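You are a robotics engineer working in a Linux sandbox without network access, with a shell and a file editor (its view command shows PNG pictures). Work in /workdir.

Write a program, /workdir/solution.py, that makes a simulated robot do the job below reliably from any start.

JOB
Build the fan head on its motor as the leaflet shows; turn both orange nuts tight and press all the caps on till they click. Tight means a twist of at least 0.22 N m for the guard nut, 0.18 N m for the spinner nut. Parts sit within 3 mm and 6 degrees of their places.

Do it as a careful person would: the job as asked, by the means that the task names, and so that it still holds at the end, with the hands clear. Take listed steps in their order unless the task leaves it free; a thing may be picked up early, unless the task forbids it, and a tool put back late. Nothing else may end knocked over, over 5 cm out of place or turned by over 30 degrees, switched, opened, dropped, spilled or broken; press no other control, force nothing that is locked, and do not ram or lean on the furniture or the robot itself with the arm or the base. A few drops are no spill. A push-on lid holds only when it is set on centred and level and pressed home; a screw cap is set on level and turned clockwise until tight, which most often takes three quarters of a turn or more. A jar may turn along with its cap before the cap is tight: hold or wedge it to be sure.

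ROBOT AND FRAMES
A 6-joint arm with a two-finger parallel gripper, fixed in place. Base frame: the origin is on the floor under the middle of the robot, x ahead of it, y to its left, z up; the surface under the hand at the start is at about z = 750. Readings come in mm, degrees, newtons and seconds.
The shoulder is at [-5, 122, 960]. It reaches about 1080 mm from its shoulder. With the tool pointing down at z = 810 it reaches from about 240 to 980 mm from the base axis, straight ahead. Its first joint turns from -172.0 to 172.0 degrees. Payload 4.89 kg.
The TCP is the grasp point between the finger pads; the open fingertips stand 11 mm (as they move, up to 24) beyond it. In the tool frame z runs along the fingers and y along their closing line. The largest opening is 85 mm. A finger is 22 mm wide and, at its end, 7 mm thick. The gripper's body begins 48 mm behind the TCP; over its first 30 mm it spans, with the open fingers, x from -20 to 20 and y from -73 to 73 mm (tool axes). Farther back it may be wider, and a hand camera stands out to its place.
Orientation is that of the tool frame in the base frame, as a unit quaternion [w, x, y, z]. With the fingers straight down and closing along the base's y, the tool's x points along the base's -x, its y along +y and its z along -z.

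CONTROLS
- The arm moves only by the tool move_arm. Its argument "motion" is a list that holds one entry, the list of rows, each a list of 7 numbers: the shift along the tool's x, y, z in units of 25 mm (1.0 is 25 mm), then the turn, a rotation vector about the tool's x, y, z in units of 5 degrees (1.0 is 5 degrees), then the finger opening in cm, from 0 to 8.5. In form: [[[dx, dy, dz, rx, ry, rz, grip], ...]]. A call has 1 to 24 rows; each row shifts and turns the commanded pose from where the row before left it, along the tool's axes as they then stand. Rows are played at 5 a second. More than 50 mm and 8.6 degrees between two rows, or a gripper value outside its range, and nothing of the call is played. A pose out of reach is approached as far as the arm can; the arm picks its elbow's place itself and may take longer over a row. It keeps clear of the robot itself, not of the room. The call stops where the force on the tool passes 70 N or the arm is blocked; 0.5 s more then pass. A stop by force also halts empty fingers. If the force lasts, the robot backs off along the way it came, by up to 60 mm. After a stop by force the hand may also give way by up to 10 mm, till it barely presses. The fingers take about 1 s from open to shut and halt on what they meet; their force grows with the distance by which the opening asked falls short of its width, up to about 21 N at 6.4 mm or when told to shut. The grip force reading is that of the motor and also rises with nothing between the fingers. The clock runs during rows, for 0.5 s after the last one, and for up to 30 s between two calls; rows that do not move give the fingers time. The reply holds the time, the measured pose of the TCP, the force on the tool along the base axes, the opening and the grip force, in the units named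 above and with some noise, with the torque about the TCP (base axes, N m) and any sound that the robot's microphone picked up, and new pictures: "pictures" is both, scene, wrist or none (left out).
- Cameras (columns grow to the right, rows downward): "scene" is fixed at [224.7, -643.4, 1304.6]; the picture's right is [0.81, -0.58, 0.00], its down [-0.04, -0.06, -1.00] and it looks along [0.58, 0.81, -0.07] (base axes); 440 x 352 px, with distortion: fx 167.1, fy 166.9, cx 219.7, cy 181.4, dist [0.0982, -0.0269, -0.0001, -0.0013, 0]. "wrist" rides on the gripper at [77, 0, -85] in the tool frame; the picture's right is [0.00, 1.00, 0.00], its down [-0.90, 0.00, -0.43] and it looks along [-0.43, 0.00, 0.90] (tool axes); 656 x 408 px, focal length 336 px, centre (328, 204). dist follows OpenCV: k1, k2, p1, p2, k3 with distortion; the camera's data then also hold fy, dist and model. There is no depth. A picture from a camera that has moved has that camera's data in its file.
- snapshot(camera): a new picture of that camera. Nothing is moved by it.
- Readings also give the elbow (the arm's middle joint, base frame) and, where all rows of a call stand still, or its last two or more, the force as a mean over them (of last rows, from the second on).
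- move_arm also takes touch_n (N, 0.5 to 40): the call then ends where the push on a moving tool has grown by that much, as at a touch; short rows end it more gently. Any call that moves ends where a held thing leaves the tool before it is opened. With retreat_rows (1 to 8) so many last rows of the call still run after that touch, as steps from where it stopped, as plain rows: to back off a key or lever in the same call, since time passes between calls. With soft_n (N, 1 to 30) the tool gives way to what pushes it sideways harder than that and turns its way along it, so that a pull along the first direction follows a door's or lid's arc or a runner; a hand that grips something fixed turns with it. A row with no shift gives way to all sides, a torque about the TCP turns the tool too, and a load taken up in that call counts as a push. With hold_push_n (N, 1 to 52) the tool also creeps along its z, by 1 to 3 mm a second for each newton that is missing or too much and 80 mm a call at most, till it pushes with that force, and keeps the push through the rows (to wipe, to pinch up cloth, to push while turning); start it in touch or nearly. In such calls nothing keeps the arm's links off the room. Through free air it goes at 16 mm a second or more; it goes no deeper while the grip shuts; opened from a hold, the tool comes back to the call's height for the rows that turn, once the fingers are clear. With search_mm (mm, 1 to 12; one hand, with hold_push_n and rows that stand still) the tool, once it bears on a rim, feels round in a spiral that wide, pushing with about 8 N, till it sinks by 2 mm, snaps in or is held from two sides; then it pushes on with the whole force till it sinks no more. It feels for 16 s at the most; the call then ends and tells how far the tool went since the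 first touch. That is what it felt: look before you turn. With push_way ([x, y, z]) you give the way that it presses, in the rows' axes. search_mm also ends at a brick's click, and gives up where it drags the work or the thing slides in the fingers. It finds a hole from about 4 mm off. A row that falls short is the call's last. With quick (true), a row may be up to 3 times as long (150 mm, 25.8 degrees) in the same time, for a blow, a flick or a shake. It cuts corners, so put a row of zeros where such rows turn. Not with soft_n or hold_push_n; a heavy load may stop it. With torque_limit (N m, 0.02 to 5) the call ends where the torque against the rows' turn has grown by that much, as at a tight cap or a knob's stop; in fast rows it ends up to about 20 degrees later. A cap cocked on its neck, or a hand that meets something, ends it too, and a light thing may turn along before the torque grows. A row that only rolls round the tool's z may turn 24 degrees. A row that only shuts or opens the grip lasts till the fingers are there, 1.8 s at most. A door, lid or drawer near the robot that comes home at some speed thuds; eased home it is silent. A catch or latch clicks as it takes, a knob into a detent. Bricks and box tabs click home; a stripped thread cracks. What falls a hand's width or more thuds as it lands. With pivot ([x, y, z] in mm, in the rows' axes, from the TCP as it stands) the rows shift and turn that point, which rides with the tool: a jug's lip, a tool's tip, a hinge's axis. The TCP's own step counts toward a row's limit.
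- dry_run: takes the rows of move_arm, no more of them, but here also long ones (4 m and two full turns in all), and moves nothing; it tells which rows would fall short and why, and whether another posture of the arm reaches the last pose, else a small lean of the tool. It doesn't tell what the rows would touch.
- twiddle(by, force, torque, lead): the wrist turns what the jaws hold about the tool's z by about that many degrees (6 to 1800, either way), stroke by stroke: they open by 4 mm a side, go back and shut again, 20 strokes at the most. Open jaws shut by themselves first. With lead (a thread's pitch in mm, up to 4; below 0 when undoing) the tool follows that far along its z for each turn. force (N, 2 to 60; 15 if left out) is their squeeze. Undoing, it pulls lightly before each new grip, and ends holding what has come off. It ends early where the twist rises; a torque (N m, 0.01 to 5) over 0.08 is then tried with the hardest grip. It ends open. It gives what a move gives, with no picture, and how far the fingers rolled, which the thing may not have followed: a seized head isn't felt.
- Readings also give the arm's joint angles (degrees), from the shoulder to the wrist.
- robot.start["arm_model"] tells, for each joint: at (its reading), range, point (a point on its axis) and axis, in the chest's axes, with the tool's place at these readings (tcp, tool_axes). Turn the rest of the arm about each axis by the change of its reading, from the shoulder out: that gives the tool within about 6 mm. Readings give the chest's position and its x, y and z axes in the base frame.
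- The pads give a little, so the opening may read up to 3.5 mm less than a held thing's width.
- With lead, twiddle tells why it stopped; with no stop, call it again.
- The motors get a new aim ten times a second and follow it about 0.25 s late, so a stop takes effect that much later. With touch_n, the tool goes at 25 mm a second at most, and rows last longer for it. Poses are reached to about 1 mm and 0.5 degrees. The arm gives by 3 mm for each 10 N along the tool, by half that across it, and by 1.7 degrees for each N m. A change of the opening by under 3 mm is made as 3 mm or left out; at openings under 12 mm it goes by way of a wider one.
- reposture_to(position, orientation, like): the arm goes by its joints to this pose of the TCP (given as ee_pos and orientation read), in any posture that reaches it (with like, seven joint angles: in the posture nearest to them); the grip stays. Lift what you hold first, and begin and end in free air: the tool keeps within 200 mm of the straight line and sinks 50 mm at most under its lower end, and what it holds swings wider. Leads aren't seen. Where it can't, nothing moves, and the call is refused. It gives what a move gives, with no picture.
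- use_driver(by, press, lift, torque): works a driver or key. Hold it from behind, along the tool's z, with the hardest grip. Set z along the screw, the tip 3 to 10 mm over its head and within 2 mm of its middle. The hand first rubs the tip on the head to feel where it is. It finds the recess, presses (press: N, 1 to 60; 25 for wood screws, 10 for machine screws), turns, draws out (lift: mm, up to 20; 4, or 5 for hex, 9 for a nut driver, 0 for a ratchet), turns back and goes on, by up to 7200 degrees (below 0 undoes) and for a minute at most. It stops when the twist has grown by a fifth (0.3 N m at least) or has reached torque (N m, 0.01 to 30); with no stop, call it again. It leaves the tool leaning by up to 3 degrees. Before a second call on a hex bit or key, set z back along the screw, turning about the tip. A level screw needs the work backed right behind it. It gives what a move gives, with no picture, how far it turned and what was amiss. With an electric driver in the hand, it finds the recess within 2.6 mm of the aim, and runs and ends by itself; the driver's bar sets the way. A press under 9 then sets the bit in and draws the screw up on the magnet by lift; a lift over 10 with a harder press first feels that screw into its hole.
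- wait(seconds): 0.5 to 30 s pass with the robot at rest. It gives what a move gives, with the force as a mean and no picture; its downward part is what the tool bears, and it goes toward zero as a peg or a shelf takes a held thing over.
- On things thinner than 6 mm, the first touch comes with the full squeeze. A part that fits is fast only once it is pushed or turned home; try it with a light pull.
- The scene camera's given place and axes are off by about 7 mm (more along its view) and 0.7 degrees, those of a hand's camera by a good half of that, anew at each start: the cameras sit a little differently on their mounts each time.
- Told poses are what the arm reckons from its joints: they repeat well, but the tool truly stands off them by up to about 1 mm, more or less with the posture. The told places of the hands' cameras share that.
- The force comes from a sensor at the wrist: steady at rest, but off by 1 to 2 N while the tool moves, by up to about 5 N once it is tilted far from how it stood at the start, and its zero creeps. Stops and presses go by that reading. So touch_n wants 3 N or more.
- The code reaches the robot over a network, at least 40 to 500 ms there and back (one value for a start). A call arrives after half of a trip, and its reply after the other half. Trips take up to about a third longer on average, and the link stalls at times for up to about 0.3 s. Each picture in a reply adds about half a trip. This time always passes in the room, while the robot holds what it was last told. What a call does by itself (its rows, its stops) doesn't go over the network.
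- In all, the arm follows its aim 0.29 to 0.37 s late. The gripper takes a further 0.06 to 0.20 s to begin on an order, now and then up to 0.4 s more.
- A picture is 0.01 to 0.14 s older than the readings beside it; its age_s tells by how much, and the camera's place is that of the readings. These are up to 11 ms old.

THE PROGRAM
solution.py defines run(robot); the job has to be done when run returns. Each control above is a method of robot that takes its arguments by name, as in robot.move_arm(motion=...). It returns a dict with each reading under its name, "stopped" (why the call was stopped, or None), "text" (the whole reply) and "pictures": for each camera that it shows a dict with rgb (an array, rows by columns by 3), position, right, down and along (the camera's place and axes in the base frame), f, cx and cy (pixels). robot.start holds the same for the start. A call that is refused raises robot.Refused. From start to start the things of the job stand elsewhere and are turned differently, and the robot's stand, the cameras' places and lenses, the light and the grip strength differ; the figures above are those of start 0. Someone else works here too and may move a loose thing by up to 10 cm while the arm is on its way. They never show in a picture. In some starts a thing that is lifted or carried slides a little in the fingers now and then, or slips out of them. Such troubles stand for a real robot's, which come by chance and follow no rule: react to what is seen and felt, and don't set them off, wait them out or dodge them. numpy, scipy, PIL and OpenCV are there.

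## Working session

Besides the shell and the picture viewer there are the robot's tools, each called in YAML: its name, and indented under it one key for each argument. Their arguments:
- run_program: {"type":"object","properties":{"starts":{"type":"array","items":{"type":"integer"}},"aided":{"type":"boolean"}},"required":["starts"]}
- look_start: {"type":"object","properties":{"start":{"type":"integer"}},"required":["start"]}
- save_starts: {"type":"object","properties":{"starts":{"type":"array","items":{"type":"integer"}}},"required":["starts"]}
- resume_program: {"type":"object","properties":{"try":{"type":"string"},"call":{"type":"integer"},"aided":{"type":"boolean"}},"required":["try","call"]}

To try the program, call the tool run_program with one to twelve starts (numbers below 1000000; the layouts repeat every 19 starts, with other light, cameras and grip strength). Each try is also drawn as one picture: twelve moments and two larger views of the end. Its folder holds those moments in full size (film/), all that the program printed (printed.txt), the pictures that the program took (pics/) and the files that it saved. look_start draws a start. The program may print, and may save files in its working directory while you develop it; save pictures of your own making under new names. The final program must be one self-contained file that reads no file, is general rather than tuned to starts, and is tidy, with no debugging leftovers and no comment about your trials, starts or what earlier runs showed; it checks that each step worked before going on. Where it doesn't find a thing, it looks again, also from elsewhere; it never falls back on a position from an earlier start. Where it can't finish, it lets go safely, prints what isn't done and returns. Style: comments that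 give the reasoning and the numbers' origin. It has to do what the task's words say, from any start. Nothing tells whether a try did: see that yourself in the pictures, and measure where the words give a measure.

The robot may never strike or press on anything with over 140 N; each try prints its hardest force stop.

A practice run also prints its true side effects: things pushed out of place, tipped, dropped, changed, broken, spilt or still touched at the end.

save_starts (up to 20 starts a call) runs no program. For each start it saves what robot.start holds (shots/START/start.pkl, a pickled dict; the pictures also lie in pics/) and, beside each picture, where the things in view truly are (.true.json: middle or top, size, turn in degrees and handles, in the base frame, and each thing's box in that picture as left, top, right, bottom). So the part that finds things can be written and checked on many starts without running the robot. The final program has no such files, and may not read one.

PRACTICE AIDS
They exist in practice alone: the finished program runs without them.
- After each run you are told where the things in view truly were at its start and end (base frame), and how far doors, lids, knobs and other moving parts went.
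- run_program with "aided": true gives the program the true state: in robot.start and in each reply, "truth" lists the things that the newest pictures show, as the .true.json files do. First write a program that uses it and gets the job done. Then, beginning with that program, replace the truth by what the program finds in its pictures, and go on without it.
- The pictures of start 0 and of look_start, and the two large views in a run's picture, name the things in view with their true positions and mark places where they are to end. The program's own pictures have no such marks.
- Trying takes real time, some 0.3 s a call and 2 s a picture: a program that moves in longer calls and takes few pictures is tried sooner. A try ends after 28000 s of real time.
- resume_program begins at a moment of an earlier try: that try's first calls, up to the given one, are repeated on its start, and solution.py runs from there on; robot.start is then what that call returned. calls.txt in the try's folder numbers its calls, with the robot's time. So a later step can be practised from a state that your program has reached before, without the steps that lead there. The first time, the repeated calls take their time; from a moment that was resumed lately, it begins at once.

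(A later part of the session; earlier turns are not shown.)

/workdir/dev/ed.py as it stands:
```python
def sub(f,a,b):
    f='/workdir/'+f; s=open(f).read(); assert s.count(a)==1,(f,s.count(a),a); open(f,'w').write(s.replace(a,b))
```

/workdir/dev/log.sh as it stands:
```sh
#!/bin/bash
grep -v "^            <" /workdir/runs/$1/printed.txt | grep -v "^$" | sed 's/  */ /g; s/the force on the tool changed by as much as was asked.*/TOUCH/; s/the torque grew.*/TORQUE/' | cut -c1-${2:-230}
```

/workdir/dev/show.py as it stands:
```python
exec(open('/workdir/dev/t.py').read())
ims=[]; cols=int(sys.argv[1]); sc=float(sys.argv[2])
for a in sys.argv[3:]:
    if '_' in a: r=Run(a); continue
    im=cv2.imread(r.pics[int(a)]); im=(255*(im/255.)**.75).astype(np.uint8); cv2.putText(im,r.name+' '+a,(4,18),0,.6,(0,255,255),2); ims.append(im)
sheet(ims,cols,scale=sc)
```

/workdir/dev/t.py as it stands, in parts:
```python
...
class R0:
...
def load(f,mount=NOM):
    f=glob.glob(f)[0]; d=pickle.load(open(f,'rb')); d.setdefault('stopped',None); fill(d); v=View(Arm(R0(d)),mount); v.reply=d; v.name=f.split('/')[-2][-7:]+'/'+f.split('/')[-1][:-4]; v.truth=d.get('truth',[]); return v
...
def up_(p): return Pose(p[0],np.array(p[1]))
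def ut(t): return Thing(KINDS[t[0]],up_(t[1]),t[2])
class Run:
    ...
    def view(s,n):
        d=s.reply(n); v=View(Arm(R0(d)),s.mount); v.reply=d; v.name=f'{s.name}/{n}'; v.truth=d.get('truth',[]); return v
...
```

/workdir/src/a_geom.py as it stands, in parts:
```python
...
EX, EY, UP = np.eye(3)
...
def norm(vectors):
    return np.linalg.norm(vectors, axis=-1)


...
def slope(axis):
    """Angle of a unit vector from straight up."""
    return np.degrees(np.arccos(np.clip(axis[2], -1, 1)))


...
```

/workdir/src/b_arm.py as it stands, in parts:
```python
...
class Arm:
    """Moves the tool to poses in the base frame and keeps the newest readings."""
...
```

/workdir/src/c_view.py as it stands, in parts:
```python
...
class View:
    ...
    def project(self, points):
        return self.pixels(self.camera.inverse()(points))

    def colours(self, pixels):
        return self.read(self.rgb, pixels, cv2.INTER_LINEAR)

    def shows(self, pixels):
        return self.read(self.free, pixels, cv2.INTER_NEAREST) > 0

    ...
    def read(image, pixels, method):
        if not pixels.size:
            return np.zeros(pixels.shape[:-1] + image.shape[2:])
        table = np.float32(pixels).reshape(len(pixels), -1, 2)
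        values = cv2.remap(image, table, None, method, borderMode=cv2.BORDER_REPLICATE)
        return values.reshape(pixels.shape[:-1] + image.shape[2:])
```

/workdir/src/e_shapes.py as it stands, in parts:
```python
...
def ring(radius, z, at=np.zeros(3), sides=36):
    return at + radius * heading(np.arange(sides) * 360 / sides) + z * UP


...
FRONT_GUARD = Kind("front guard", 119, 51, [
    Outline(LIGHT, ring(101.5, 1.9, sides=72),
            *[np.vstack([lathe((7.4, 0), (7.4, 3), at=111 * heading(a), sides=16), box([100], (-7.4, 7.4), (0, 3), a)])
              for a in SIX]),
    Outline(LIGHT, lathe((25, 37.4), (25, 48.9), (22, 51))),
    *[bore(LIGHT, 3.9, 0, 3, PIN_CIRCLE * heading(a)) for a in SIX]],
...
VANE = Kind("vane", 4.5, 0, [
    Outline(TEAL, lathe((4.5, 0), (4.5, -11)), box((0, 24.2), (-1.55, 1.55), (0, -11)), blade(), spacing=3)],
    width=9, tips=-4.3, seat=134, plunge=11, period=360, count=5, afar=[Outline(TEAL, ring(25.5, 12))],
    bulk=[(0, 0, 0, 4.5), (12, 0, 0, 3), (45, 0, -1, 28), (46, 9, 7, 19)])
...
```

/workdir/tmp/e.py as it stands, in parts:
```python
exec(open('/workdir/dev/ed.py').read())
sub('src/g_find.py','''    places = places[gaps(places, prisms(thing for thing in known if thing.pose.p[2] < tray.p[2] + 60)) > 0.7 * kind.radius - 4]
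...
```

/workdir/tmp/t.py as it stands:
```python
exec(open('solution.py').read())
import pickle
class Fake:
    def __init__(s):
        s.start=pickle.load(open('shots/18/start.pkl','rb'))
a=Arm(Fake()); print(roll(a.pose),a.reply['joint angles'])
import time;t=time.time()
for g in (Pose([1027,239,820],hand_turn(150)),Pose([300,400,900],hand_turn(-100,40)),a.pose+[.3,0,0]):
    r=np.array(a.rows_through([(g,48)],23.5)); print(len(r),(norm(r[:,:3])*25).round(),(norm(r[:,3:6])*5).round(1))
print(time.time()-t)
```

```bash
cd /workdir && for s in 3 5; do grep -v "^$" runs/017_start$s/printed.txt | sed 's/  */ /g' | awk '/INSTALL rim cap 19/{f=1} f' | cut -c1-190 | head -9;  sed 's/  */ /g' runs/017_start$s/printed.txt | grep -E "grasp" | tail -5 | cut -c1-170; done
```

```text
 330 1010 INSTALL rim cap 19 cpu 61
 330 1010 choose => plan cost 9.0 held [-0.4 0. 25.7] w 25.6 ([-316.9 -225.4 17.4] yaw 42 lean 45) -> ([ -60.4 -115. 151.9] yaw 30 lean 45) 
 334 1026 which_way_round <rim cap [-318.2 -243.6 -1. ] yaw 45.0 tilt 90.0 q 0.66 err [1.7 0.6 0.9] tilt 88> => <rim cap [-318.6 -229.6 -1. ] yaw -133.1 tilt 90.0 q 0.66 err [1.7 0.6 0.9] ti
 334 1026 inspect <rim cap [-317.9 -243.2 -1. ] yaw 45.0 tilt 90.0 q 0.64 err [2.6 0.2 0.9] tilt 88> => <rim cap [-318.6 -229.6 -1. ] yaw -133.1 tilt 90.0 q 0.66 err [1.7 0.6 0.9] tilt 88> 
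 334 1026 choose => None 
 334 1026 choose => None 
 338 1037 survey 0 => None 
 <hub cap [ 365.1 -164. 6. ] yaw 0.0 tilt 0.0 q 0.72 err [2.1 0.5 1.2] tilt 0>
 <rim cap [-317.6 -243.3 -1. ] yaw 45.0 tilt 90.0 q 0.50 err [-362.5 164.3 -140.1] tilt 0>
 268 807 grasp plan cost 4.5 held [ 6.1 0.2 28.2] w 25.6 ([365.6 -93.6 28.2] yaw -15 lean 0) -> ([ 57.8 101.2 162.2] yaw 15 lean 0) => True w 13.3
 282 853 grasp plan cost 4.6 held [ 5.6 -0.5 29. ] w 25.6 ([ 269.1 -176.8 29. ] yaw 30 lean 0) -> ([-59.9 100.2 163. ] yaw 75 lean 0) => True w 13.3
 295 896 grasp plan cost 4.4 held [-5.6 0.3 28.6] w 25.6 ([ 148.3 -234. 20.6] yaw 45 lean 0) -> ([116.3 0.4 162.6] yaw 135 lean 0) => True w 13.7
 309 941 grasp plan cost 5.7 held [ 8.3 -0.2 28.3] w 25.6 ([-255.5 -193.1 28.3] yaw 45 lean 0) -> ([-120.2 -1.4 162.3] yaw 135 lean 0) => True w 13.3
 322 985 grasp plan cost 8.9 held [-5.7 -0. 28.7] w 20.6 ([-347.6 -228.4 20.7] yaw 45 lean 0) -> ([ 58.6 -101.5 162.7] yaw 75 lean 0) => True w 13.3
 346 1145 INSTALL rim cap 19 cpu 77
 346 1145 choose => plan cost 14.0 held [-0.4 -0. 25.7] w 20.6 ([-191.7 -228. 17.4] yaw 40 lean 45) -> ([ -60.4 -114.3 151.9] yaw 30 lean 45) 
 350 1161 which_way_round <rim cap [-194. -245.5 -1. ] yaw 45.0 tilt 90.0 q 0.65 err [0.8 1.1 0.4] tilt 88> => <rim cap [-192.1 -231.6 -1. ] yaw -142.5 tilt 90.0 q 0.65 err [0.8 1.1 0.4] til
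 350 1161 inspect <rim cap [-193.2 -245.8 -1. ] yaw 45.0 tilt 90.0 q 0.63 err [0.9 0.6 0.4] tilt 88> => <rim cap [-192.1 -231.6 -1. ] yaw -142.5 tilt 90.0 q 0.65 err [0.8 1.1 0.4] tilt 88> 
 350 1161 choose => None 
 350 1161 choose => None 
 354 1173 survey 0 => None 
 <hub cap [ 365.1 -164.8 6. ] yaw 0.0 tilt 0.0 q 0.67 err [1. 0. 0.7] tilt 0>
 <rim cap [-187.1 -239.4 -1. ] yaw 135.0 tilt 90.0 q 0.48 err [-384.1 47.7 -140.6] tilt 0>
 290 954 grasp plan cost 10.1 held [ 7.1 0.2 27.4] w 25.6 ([ 297.8 -165.9 28.2] yaw 15 lean 20) -> ([ 55.8 93.1 162.2] yaw 30 lean 20) => True w 13.2
 303 997 grasp plan cost 9.2 held [ 5. 0.6 28.5] w 25.6 ([ 204.1 -199.5 28.5] yaw 45 lean 20) -> ([-51.8 92. 162.5] yaw 75 lean 20) => True w 13.6
 314 1034 grasp plan cost 5.5 held [ 7. 0.3 28.7] w 25.6 ([-262.2 -193.9 29.5] yaw 45 lean 10) -> ([113.7 -1.1 163.5] yaw -45 lean 10) => True w 13.6
 327 1081 grasp plan cost 6.1 held [-8.2 -0.4 28. ] w 25.6 ([ 252. -193.7 28. ] yaw -135 lean 0) -> ([-119.1 0.5 162. ] yaw -45 lean 0) => True w 13.6
 340 1127 grasp plan cost 6.1 held [-8.2 0.2 29.2] w 25.6 ([-321.1 -230.6 21.2] yaw 45 lean 0) -> ([ 59.9 -104.3 163.2] yaw 75 lean 0) => True w 13.6
```

```bash
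cd /workdir && dev/log.sh 017_start4 220 | awk '$1>=133 && $1<=150' | grep -v choose; dev/log.sh 017_start5 220 | awk '$1>=262 && $1<=284' | grep -v choose;  dev/log.sh 017_start18 220 | awk '$1>=286 && $1<=296 || $1>=305 && $1<=314' | grep -v choose; dev/log.sh 017_start3 220 | awk '$1>=259 && $1<=266' | grep -v choose; dev/log.sh 017_start5 220 | awk '$1>=119 && $1<=126' | grep -v choose
```

```text
 136 409 grasp plan cost 5.6 held [-1.1 -0.1 20.5] w 21 ([ -11.2 -188.3 48.8] yaw 52 lean 21) -> ([ -9.3 7.2 153.9] yaw 100 lean 10) => True w 9.2
 137 411 [ -11.1 -188.3 115.4] F [0.4, -0.4, -0.6] w 0.0 stopped in row 5: the held thing left the tool; the commanded pose is now the measured one
 137 411 !! put_on the arm was stopped in row 5: the held thing left the tool; the commanded pose is now the measured one
 142 423 survey => None 
 144 438 inspect <vane [ -5.1 -198.8 31. ] yaw 44.8 tilt 27.2 q 0.60 err [-1.1 -0.1 -2.3] tilt 27 dyaw -0.2> => <vane [ -4.2 -197.9 30.6] yaw 45.7 tilt 27.2 q 0.69 err [-0.4 0.2 -3. ] tilt 27 dyaw 0.7> 
 147 444 grasp plan cost 5.6 held [-4.1 -0.2 20.7] w 21 ([ -9.5 -195.6 50.9] yaw 52 lean 23) -> ([ -8.3 6.4 154.2] yaw 100 lean 5) => True w 9.2
 148 450 check_hold => None moved [-0.3 -0.2 -0.1] turned [ 1.1 -0.3 0.1] err [-2.2 1.7 -1.3] tilt 1 dyaw 4.6
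 148 450 follow_hub => ([-12.9 10.4 134. ] yaw 99 lean 0) <vane hub [ 0.4 0.6 118. ] yaw 27.2 tilt 0.1 q 0.65 err [0.4 0.2 0. ] tilt 4 dyaw -0.8>
 150 454 [ -7.8 6.5 163.6] F [-0.2, 1.3, 0.4] w 9.2 stopped in row 6: TOUCH
 262 866 inspect <front guard [311.5 -4. 0. ] yaw 45.1 tilt 0.0 q 0.73 err [ 0.7 0.8 -2. ] tilt 0 dyaw 0.1> => <front guard [311.6 -4.8 -0.1] yaw 45.0 tilt 0.1 q 0.73 err [ 0.1 0. -2.2] tilt 0 dyaw -0.0> 
 265 875 grasp plan cost 2.6 held [11.7 -0.1 63. ] w 62 ([313. -10.1 63.8] yaw 60 lean 15) -> ([ 4.2 -4.2 193.4] yaw 90 lean 15) => True w 48.4
 266 878 [312.3 -9.2 214.9] F [-0.3, 0.7, -0.5] w 3.6 stopped in row 12: the held thing left the tool; the commanded pose is now the measured one
 266 878 !! put_on the arm was stopped in row 12: the held thing left the tool; the commanded pose is now the measured one
 271 891 survey => None 
 273 904 inspect <front guard [312.1 6.4 0.1] yaw 44.7 tilt 0.0 q 0.53 err [ 2.5 -0.3 -5. ] tilt 1 dyaw -0.3> => <front guard [310.8 5.6 2.5] yaw 45.1 tilt 1.2 q 0.73 err [ 0.6 -0.4 -2.5] tilt 1 dyaw 0.1> 
 276 912 grasp plan cost 2.5 held [12. -0.2 62.8] w 62 ([307.3 1. 66.2] yaw 0 lean 16) -> ([ -1. -5. 193.2] yaw 30 lean 15) => True w 48.4
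 278 921 check_hold => None moved [ 0. -0.2 -0.1] turned [ 0.3 1.9 -0.3] err [ 1.2 0. -2. ] tilt 0 dyaw -0.2
 280 926 [ -1.6 -6.9 195.9] F [-0.2, -0.1, 0.1] w 48.4 stopped in row 10: TOUCH
 281 928 [ -1.8 -6.6 194.7] F [-0.1, 0.5, -0.4] w 48.4 stopped in row 3: TOUCH
 282 930 [ -1.6 -7. 194.6] F [0.3, 0.5, 0.2] w 48.4 stopped in row 2: TOUCH
 282 930 lower 13 => True [ 0.2 -0.7 131.1] goal [ 0.5 -0.4 129.5]
 290 875 grasp plan cost 11.6 held [-10.5 0. 27.9] w 25.6 ([ 300.1 -169.3 29.4] yaw -120 lean 30) -> ([-51.4 93. 163.4] yaw -105 lean 30) => False w 25.8
 292 885 inspect <rim cap [ 301.4 -190. -0. ] yaw 0.0 tilt 0.0 q 0.70 err [1. 0. 0.4] tilt 0> => <rim cap [ 301.6 -190.5 -0. ] yaw 0.0 tilt 0.0 q 0.55 err [ 0.8 -0.5 0.4] tilt 0> 
 295 892 grasp plan cost 11.5 held [-10.5 0.3 27.9] w 25.6 ([ 301.5 -195.5 29.4] yaw -135 lean 30) -> ([-51.4 92.9 163.4] yaw -105 lean 30) => True w 13.6
 307 936 which_way_round <rim cap [ 301.8 -167.5 7. ] yaw 90.0 tilt 90.0 q 0.04 err [-78.1 -24.2 0.4] tilt 0> => <rim cap [ 301.8 -167.5 7. ] yaw 91.5 tilt 90.0 q 0.04 err [-78.1 -24.2 0.4] tilt 0> 
 307 936 inspect <rim cap [ 298.9 -164.6 0. ] yaw 0.0 tilt 0.0 q 0.54 err [-78. -27.1 0.4] tilt 0> => None 
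 311 946 survey 0 => None 
 313 958 inspect <rim cap [334.3 -89.5 -0. ] yaw 0.0 tilt 0.0 q 0.75 err [-0.1 1.5 0.4] tilt 0> => <rim cap [335.7 -90.6 -0. ] yaw 0.0 tilt 0.0 q 0.58 err [ 0.2 -0.3 0.4] tilt 0> 
 259 775 inspect <rim cap [ 299.7 -162.7 -0. ] yaw 0.0 tilt 0.0 q 0.74 err [36.6 -8.4 0.9] tilt 0> => None 
 263 787 survey 0 => None 
 265 800 inspect <rim cap [360.5 -95.1 -0. ] yaw 0.0 tilt 0.0 q 0.78 err [1.5 0.6 0.9] tilt 0> => <rim cap [360.3 -96.4 -0. ] yaw 0.0 tilt 0.0 q 0.65 err [ 0.4 -0.2 0.9] tilt 0> 
 119 408 inspect <vane hub [-220. -125. 0.] yaw 72.0 tilt 0.0 q 0.00 err [-48. -51.5 0.4] tilt 1 dyaw 1.0> => None 
 123 420 survey 0 => None 
 125 436 inspect <vane hub [-223.8 -29.2 0.1] yaw 0.6 tilt 0.0 q 0.79 err [-0. -0. 0.5] tilt 0 dyaw 0.6> => <vane hub [-223.2 -29.4 -0. ] yaw 0.3 tilt 0.0 q 0.74 err [ 0.2 -0.5 0.4] tilt 0 dyaw 0.3> 
```

```bash
cd /workdir && cat > dev/holds.py <<'E'
import sys,glob,re,numpy as np
for d in sorted(glob.glob(f'/workdir/runs/{sys.argv[1]}_*')):
    k=''
    for l in open(d+'/printed.txt'):
        if 'INSTALL' in l: k=' '.join(l.split()[3:-3])
        if 'check_hold' in l and 'moved' in l:
            m,t=[np.array(x.split(),float) for x in re.findall(r'\[([^\]]*)\]',l)[:2]]
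            big='guard' in k and 'nut' not in k and 'washer' not in k
            if (np.linalg.norm(t)>5 if big else np.linalg.norm(m)>1.8 or np.linalg.norm(t)>4): print(d[-7:],k,re.sub(' +',' ',l.strip().replace('check_hold => None','')))
E
python dev/holds.py 017 | cut -c1-150
```

```text
_start0 rim cap 333 920 check_hold => None moved [-1.7 -0. -1.4] turned [-0. 0.8 0. ] err [ 4.4 0.4 -0.7] tilt 3
start13 guard nut 53 151 check_hold => None moved [-0.8 0. 1.8] turned [ 0. -1.3 0. ] err [ 0.3 -1. -2. ] tilt 0
start18 guard nut 52 182 check_hold => None moved [-0.7 0.5 1.6] turned [-0.2 -1.6 -0. ] err [-0. -1. -0.7] tilt 0
_start4 guard nut 55 167 check_hold => None moved [-1. -0. 1.8] turned [-0. -1. 0.] err [ 0.7 -0.1 -2. ] tilt 0
```

```bash
cd /workdir && cat > dev/holds2.py <<'E'
exec(open('/workdir/dev/t.py').read())
S={}
for d in sorted(glob.glob(f'/workdir/runs/{sys.argv[1]}_*')):
    L=pickle.load(open(d+'/log.pk','rb')); tray=up_(L['tray'])
    m=[t for c in L['calls'].values() for t in c.get('truth',[]) if t['name']=='motor housing'][0]; off=tray.p+75*UP-m['centre']
    for e in L['ev']:
        if e[1]!='hold': continue
        c=L['calls'][e[0]]; t=ut(e[2]); hand=Arm(R0(c)).pose
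        T=[x for x in c.get('truth') or [] if x['name'].endswith(t.kind.name)]
        mid=[33.5,0,-4.7] if t.kind is VANE else (57/2 if t.kind is FRONT_GUARD else t.kind.height/2)*UP
        if not T: continue
        x=min(T,key=lambda x:norm(np.array(x['centre'])-t.pose(mid)))
        err=hand.R.T@(t.pose(mid)-x['centre']-off); err0=hand.R.T@(up_(e[3])(mid)-x['centre']-off)
        if norm(err)<30: S.setdefault(t.kind.name,[]).append([*err,*err0,x['tilt']])
        if 30>norm(err0)>(3.3 if t.kind is VANE else 2.5) and t.kind.radius<100 or 30>norm(err)>3.3: print(d[-7:],e[0],t.kind.name,err,err0,x['tilt'])
for k,a in S.items(): a=np.array(a); print(k.ljust(13),len(a),'mean',a.mean(0).round(1),'sd',a.std(0).round(1))
E
python dev/holds2.py 017; for s in 3 6 18; do dev/log.sh 017_start$s 200 | grep -B5 "search =>" | grep -E "lower|search|went" | cut -c1-150; done
```

```text
_start0 333 rim cap [ 1.21  4.76 -0.31] [2.98 4.8  1.11] 3
 90 286 lower 38 => False [ 0.1 0.6 148.8] goal [ 0. 0. 112.]
 91 294 [ -0.2 -0.5 135.6] F [0.9, -0.2, 0.6] w 18.7 the tool went since the first touch: [0.2, -0.3, -36.6] / stopped in row 3: it sank and bears aga
 91 294 search => True [ 0.1 0. 111.4]
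 160 482 lower 11 => False [-12.7 -10. 147.2] goal [-13.3 -9.6 134. ]
 163 486 lower 11 => False [-13.4 -10.4 148.6] goal [-13.3 -9.6 134. ]
 164 490 [ -8.2 -8. 160. ] F [0.7, -0.8, -0.5] w 9.4 the tool went since the first touch: [0.3, -0.8, -9.7] / stopped in row 3: it sank and bears agai
 164 490 search => True [-12.5 -10. 138.8]
 105 345 lower 38 => False [ -0.1 -0. 122.4] goal [ 0. 0. 112.]
 106 352 [ 0.6 -0.9 135.8] F [0.5, 1.0, 1.0] w 18.8 the tool went since the first touch: [-0.4, -1.2, 0.0] / stopped in row 3: it sank and bears again
 106 352 search => True [ 0.4 -0.6 111.6]
 161 512 lower 11 => False [ 16. 1.4 144.4] goal [ 16.2 0.8 134. ]
 164 517 lower 11 => False [ 16.1 1.1 144.8] goal [ 16.2 0.8 134. ]
 165 530 [ 15. 0.1 159.7] F [-0.8, 0.9, 1.0] w 9.2 the tool went since the first touch: [0.7, -2.3, -5.1] / stopped in row 3: it sank and bears again,
 165 530 search => True [ 18.2 -0.2 139.7]
 102 336 lower 38 => False [ 0.9 -0. 147.4] goal [ -0. -0. 112.]
 103 345 [ -1.9 -0.9 136.8] F [1.0, 0.1, 1.0] w 17.7 the tool went since the first touch: [-0.1, -1.0, -31.6] / stopped in row 3: it sank and bears ag
 103 345 search => True [ 1.2 -0.7 111.8]
 185 568 lower 11 => False [ 6.7 -16. 144. ] goal [ 6.2 -16.2 134. ]
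 188 573 lower 11 => False [ 6.4 -15.7 144.8] goal [ 6.2 -16.2 134. ]
 189 579 [ 8.5 -19.9 157.1] F [0.7, 0.0, 1.8] w 9.2 the tool went since the first touch: [-1.5, 0.0, -6.5] / stopped in row 3: it sank and bears again
 189 579 search => True [ 5.4 -16.8 138.3]
 203 617 lower 16 => False [ 0.5 -0.3 139.6] goal [ -0. 0. 134.]
 204 620 [ 2.7 -1.5 155.2] F [1.1, -1.0, 1.6] w 50.3 the tool went since the first touch: [0.0, -0.1, -5.1] / stopped in row 3: it sank and bears agai
 204 620 search => True [ 0.7 -0.4 134.1]Traceback (most recent call last):
  File "/workdir/dev/holds2.py", line 5, in <module>
    m=[t for c in L['calls'].values() for t in c.get('truth',[]) if t['name']=='motor housing'][0]; off=tray.p+75*UP-m['centre']
      ~~~~~~~~~~~~~~~~~~~~~~~~~~~~~~~~~~~~~~~~~~~~~~~~~~~~~~~~~~~~~~~~~~~~~~~~~~~~~~~~~~~~~~~~~^^^
IndexError: list index out of range
```

```bash
cd /workdir && python - <<'E'
exec(open('/workdir/dev/ed.py').read())
sub('dev/holds2.py',"""    m=[t for c in L['calls'].values() for t in c.get('truth',[]) if t['name']=='motor housing'][0]; off=tray.p+75*UP-m['centre']""","""    off=(tray.p[2]-758)*UP""")
E
python dev/holds2.py 017; python - <<'E'
exec(open('/workdir/dev/t.py').read())
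for d in sorted(glob.glob('/workdir/runs/017_*')):
    L=pickle.load(open(d+'/log.pk','rb')); c=[c for c in L['calls'].values() if 'pictures' in c][-1]
    print(d[-7:],[(t['name'][-6:],t['tilt']) for t in c['truth'] if t.get('tilt',0)>0 and t['centre'][2]>840])
E
python dev/show.py 3 0.66 017_start0 321 328 333 017_start4 144 017_start3 333 334 2>&1 | tail -1; python dev/show.py 3 0.66 017_start0 327 328 333 017_start4 144 017_start3 333 334
```

```text
_start0 333 rim cap [ 1.5   4.19 -0.3 ] [3.26 4.23 1.13] 3
start18 168 vane [-1.02  2.76  1.32] [-1.25  3.97  3.26] 3
start18 182 vane [-0.47  2.    1.17] [-1.2   2.72  2.8 ] 5
_start4 194 vane [-2.43  3.31  2.92] [-1.74  3.18  3.98] 4
rear guard    10 mean [-0.1  0.2 -0.1 -0.2  0.4 -0.4  0.5] sd [0.8 0.5 1.1 0.5 0.8 0.6 0.5]
guard washer  10 mean [-0.6 -0.   1.  -0.1  0.   0.4  0.9] sd [0.4 0.3 0.2 0.3 0.4 0.3 0.7]
guard nut     11 mean [-0.3 -0.   1.2  0.  -0.1  0.   0. ] sd [0.5 0.4 0.5 0.4 0.6 0.3 0. ]
drive collar  10 mean [ 0.4 -0.1  0.8  0.3 -0.1  0.2  0.4] sd [0.5 0.6 0.4 0.3 0.6 0.4 0.5]
vane hub      13 mean [ 0.1 -0.1  0.7  0.1 -0.1  0.1  0.2] sd [0.5 0.3 0.4 0.7 0.5 0.5 0.4]
vane          50 mean [-0.8  0.4  1.5 -0.7  0.6  1.4  2.2] sd [0.6 1.  0.6 0.6 1.1 0.9 1.8]
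clamp disc    10 mean [0.1 0.  0.8 0.1 0.  0.2 0.2] sd [0.5 0.4 0.5 0.5 0.5 0.4 0.4]
spinner nut   15 mean [ 0.1 -0.3  0.6  0.1 -0.3  0.1  0. ] sd [0.4 0.3 0.6 0.6 0.4 0.4 0. ]
front guard   10 mean [-0.1 -0.1  0.1 -0.3 -0.2  0.1  0. ] sd [0.7 0.5 0.4 0.4 0.6 0.4 0. ]
rim cap       55 mean [ 0.  -0.   0.5  0.1 -0.   0.2  0.7] sd [0.6 0.7 0.5 0.6 0.8 0.5 1. ]
_start0 [('n vane', 1), ('n vane', 1), ('n vane', 1), ('n vane', 1), ('n vane', 1), ('im cap', 3)]
_start1 [('n vane', 1), ('n vane', 1), ('n vane', 1), ('n vane', 1), ('n vane', 1)]
start13 [('n vane', 1), ('n vane', 1), ('n vane', 1), ('n vane', 1), ('n vane', 1)]
start18 [('n vane', 1), ('n vane', 1), ('n vane', 1), ('n vane', 1), ('n vane', 1)]
_start3 [('n vane', 1), ('n vane', 1), ('n vane', 1), ('n vane', 1), ('n vane', 1)]
_start4 [('n vane', 1), ('n vane', 1), ('n vane', 1), ('n vane', 1), ('n vane', 1)]
_start5 [('n vane', 1), ('n vane', 1), ('n vane', 1), ('n vane', 1), ('n vane', 1)]
_start6 [('n vane', 1), ('n vane', 1), ('n vane', 1), ('n vane', 1), ('n vane', 1)]
_start8 [('n vane', 1), ('n vane', 1), ('n vane', 1), ('n vane', 1), ('n vane', 1)]
_start9 [('n vane', 1), ('n vane', 1), ('n vane', 1), ('n vane', 1), ('n vane', 1)]
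KeyError: 321
```

View /workdir/tmp/m.png

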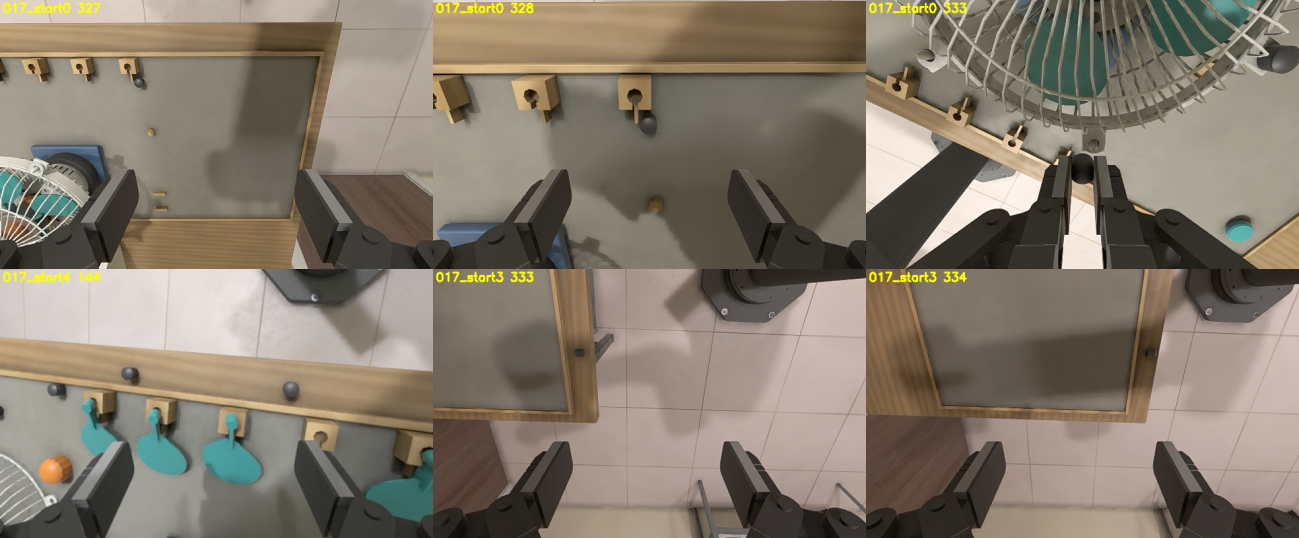

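```bash
cd /workdir && cat > dev/quals.py <<'E'
exec(open('/workdir/dev/t.py').read())
S={}
for d in sorted(g for a in sys.argv[1:] for g in glob.glob(f'/workdir/runs/{a}_*')):
    L=pickle.load(open(d+'/log.pk','rb')); tray=up_(L['tray'])
    for e in L['ev']:
        if e[1] in('seat','inspect'): t=ut(e[2]); S.setdefault((e[1],t.kind.name),[]).append([t.quality,t.pose.p[2]-tray.p[2]-t.kind.seat,slope(t.pose.axis)])
for k,a in sorted(S.items()): a=np.array(a); print(k[0],k[1].ljust(13),len(a),'q',np.sort(a[:,0])[:3],np.median(a[:,0]).round(2),*(('dz',a[:,1].min().round(1),a[:,1].max().round(1),'tilt',a[:,2].min().round(1),a[:,2].max().round(1)) if k[0]=='seat' else ()))
E
python dev/quals.py 017; cat > tmp/b.py <<'E'
exec(open('/workdir/dev/t.py').read())
r=Run('017_start1'); ns=[e[0] for e in r.log['ev'] if e[2][0]=='rear guard' and e[1] in ('inspect','seat')]; ts=[ut(e[2]) for e in r.log['ev'] if e[2][0]=='rear guard' and e[1] in ('inspect','seat')]
# plane sweep: for each radius, height at which two views agree
for n,t in zip(ns,ts):
    a,b=r.view(n-1),r.view(n)
    for R in range(46,100,6):
        zs=np.arange(-2,32,.5); sc=[]
        for z in zs:
            P=t.pose(ring(R,z,sides=1440)); pa,pb=a.project(P),b.project(P); ok=a.shows(pa)&b.shows(pb); A,B=a.colours(pa).mean(1),b.colours(pb).mean(1)
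            A-=cv2.blur(A[None],(31,1))[0]; B-=cv2.blur(B[None],(31,1))[0]; sc.append(np.corrcoef(A[ok],B[ok])[0,1])
        print(R,zs[np.argmax(sc)],round(max(sc),2),end=' | ')
    print()
E
python tmp/b.py
```

```text
inspect clamp disc    10 q [0.62 0.62 0.64] 0.73
inspect drive collar  10 q [0.64 0.66 0.67] 0.71
inspect front guard   11 q [0.64 0.64 0.71] 0.74
inspect guard nut     11 q [0.6  0.62 0.63] 0.66
inspect guard washer  10 q [0.48 0.51 0.53] 0.56
inspect hub cap       7 q [0.67 0.68 0.71] 0.73
inspect rear guard    10 q [0.59 0.76 0.76] 0.78
inspect rim cap       64 q [0.51 0.53 0.54] 0.67
inspect spinner nut   15 q [0.61 0.65 0.67] 0.75
inspect vane          51 q [0.68 0.68 0.69] 0.79
inspect vane hub      13 q [0.59 0.62 0.66] 0.71
seat clamp disc    10 q [0.45 0.51 0.53] 0.69 dz 0.3 1.0 tilt 0.2 0.6
seat drive collar  10 q [0.46 0.54 0.55] 0.57 dz -0.4 0.2 tilt 0.1 0.2
seat front guard   10 q [0.44 0.46 0.47] 0.52 dz 0.2 0.8 tilt 0.0 0.3
seat guard nut     10 q [0.49 0.52 0.53] 0.54 dz -7.5 -6.9 tilt 0.3 1.4
seat guard washer  10 q [0.56 0.59 0.6 ] 0.61 dz -1.2 -0.1 tilt 0.3 1.1
seat hub cap       7 q [0.57 0.58 0.6 ] 0.62 dz -1.3 -0.7 tilt 0.1 0.8
seat rear guard    10 q [0.49 0.5  0.5 ] 0.55 dz -0.9 0.3 tilt 0.2 0.5
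seat rim cap       56 q [0.38 0.41 0.41] 0.6 dz -1.5 -0.4 tilt 0.0 1.0
seat spinner nut   10 q [0.59 0.6  0.62] 0.65 dz -7.5 -7.0 tilt 0.0 0.3
seat vane          50 q [0.59 0.59 0.61] 0.68 dz -0.5 0.7 tilt 6.7 12.4
seat vane hub      10 q [0.65 0.66 0.67] 0.68 dz -1.5 -0.2 tilt 0.1 0.4
46 1.0 0.93 | 52 1.5 0.95 | 58 1.5 0.96 | 64 2.0 0.96 | 70 3.0 0.95 | 76 6.0 0.86 | 82 5.5 0.95 | 88 9.0 0.95 | 94 11.5 0.91 | 
46 5.5 0.92 | 52 13.5 0.91 | 58 7.5 0.93 | 64 6.5 0.95 | 70 8.5 0.92 | 76 16.5 0.85 | 82 7.5 0.85 | 88 25.0 0.83 | 94 20.0 0.78 | 
```

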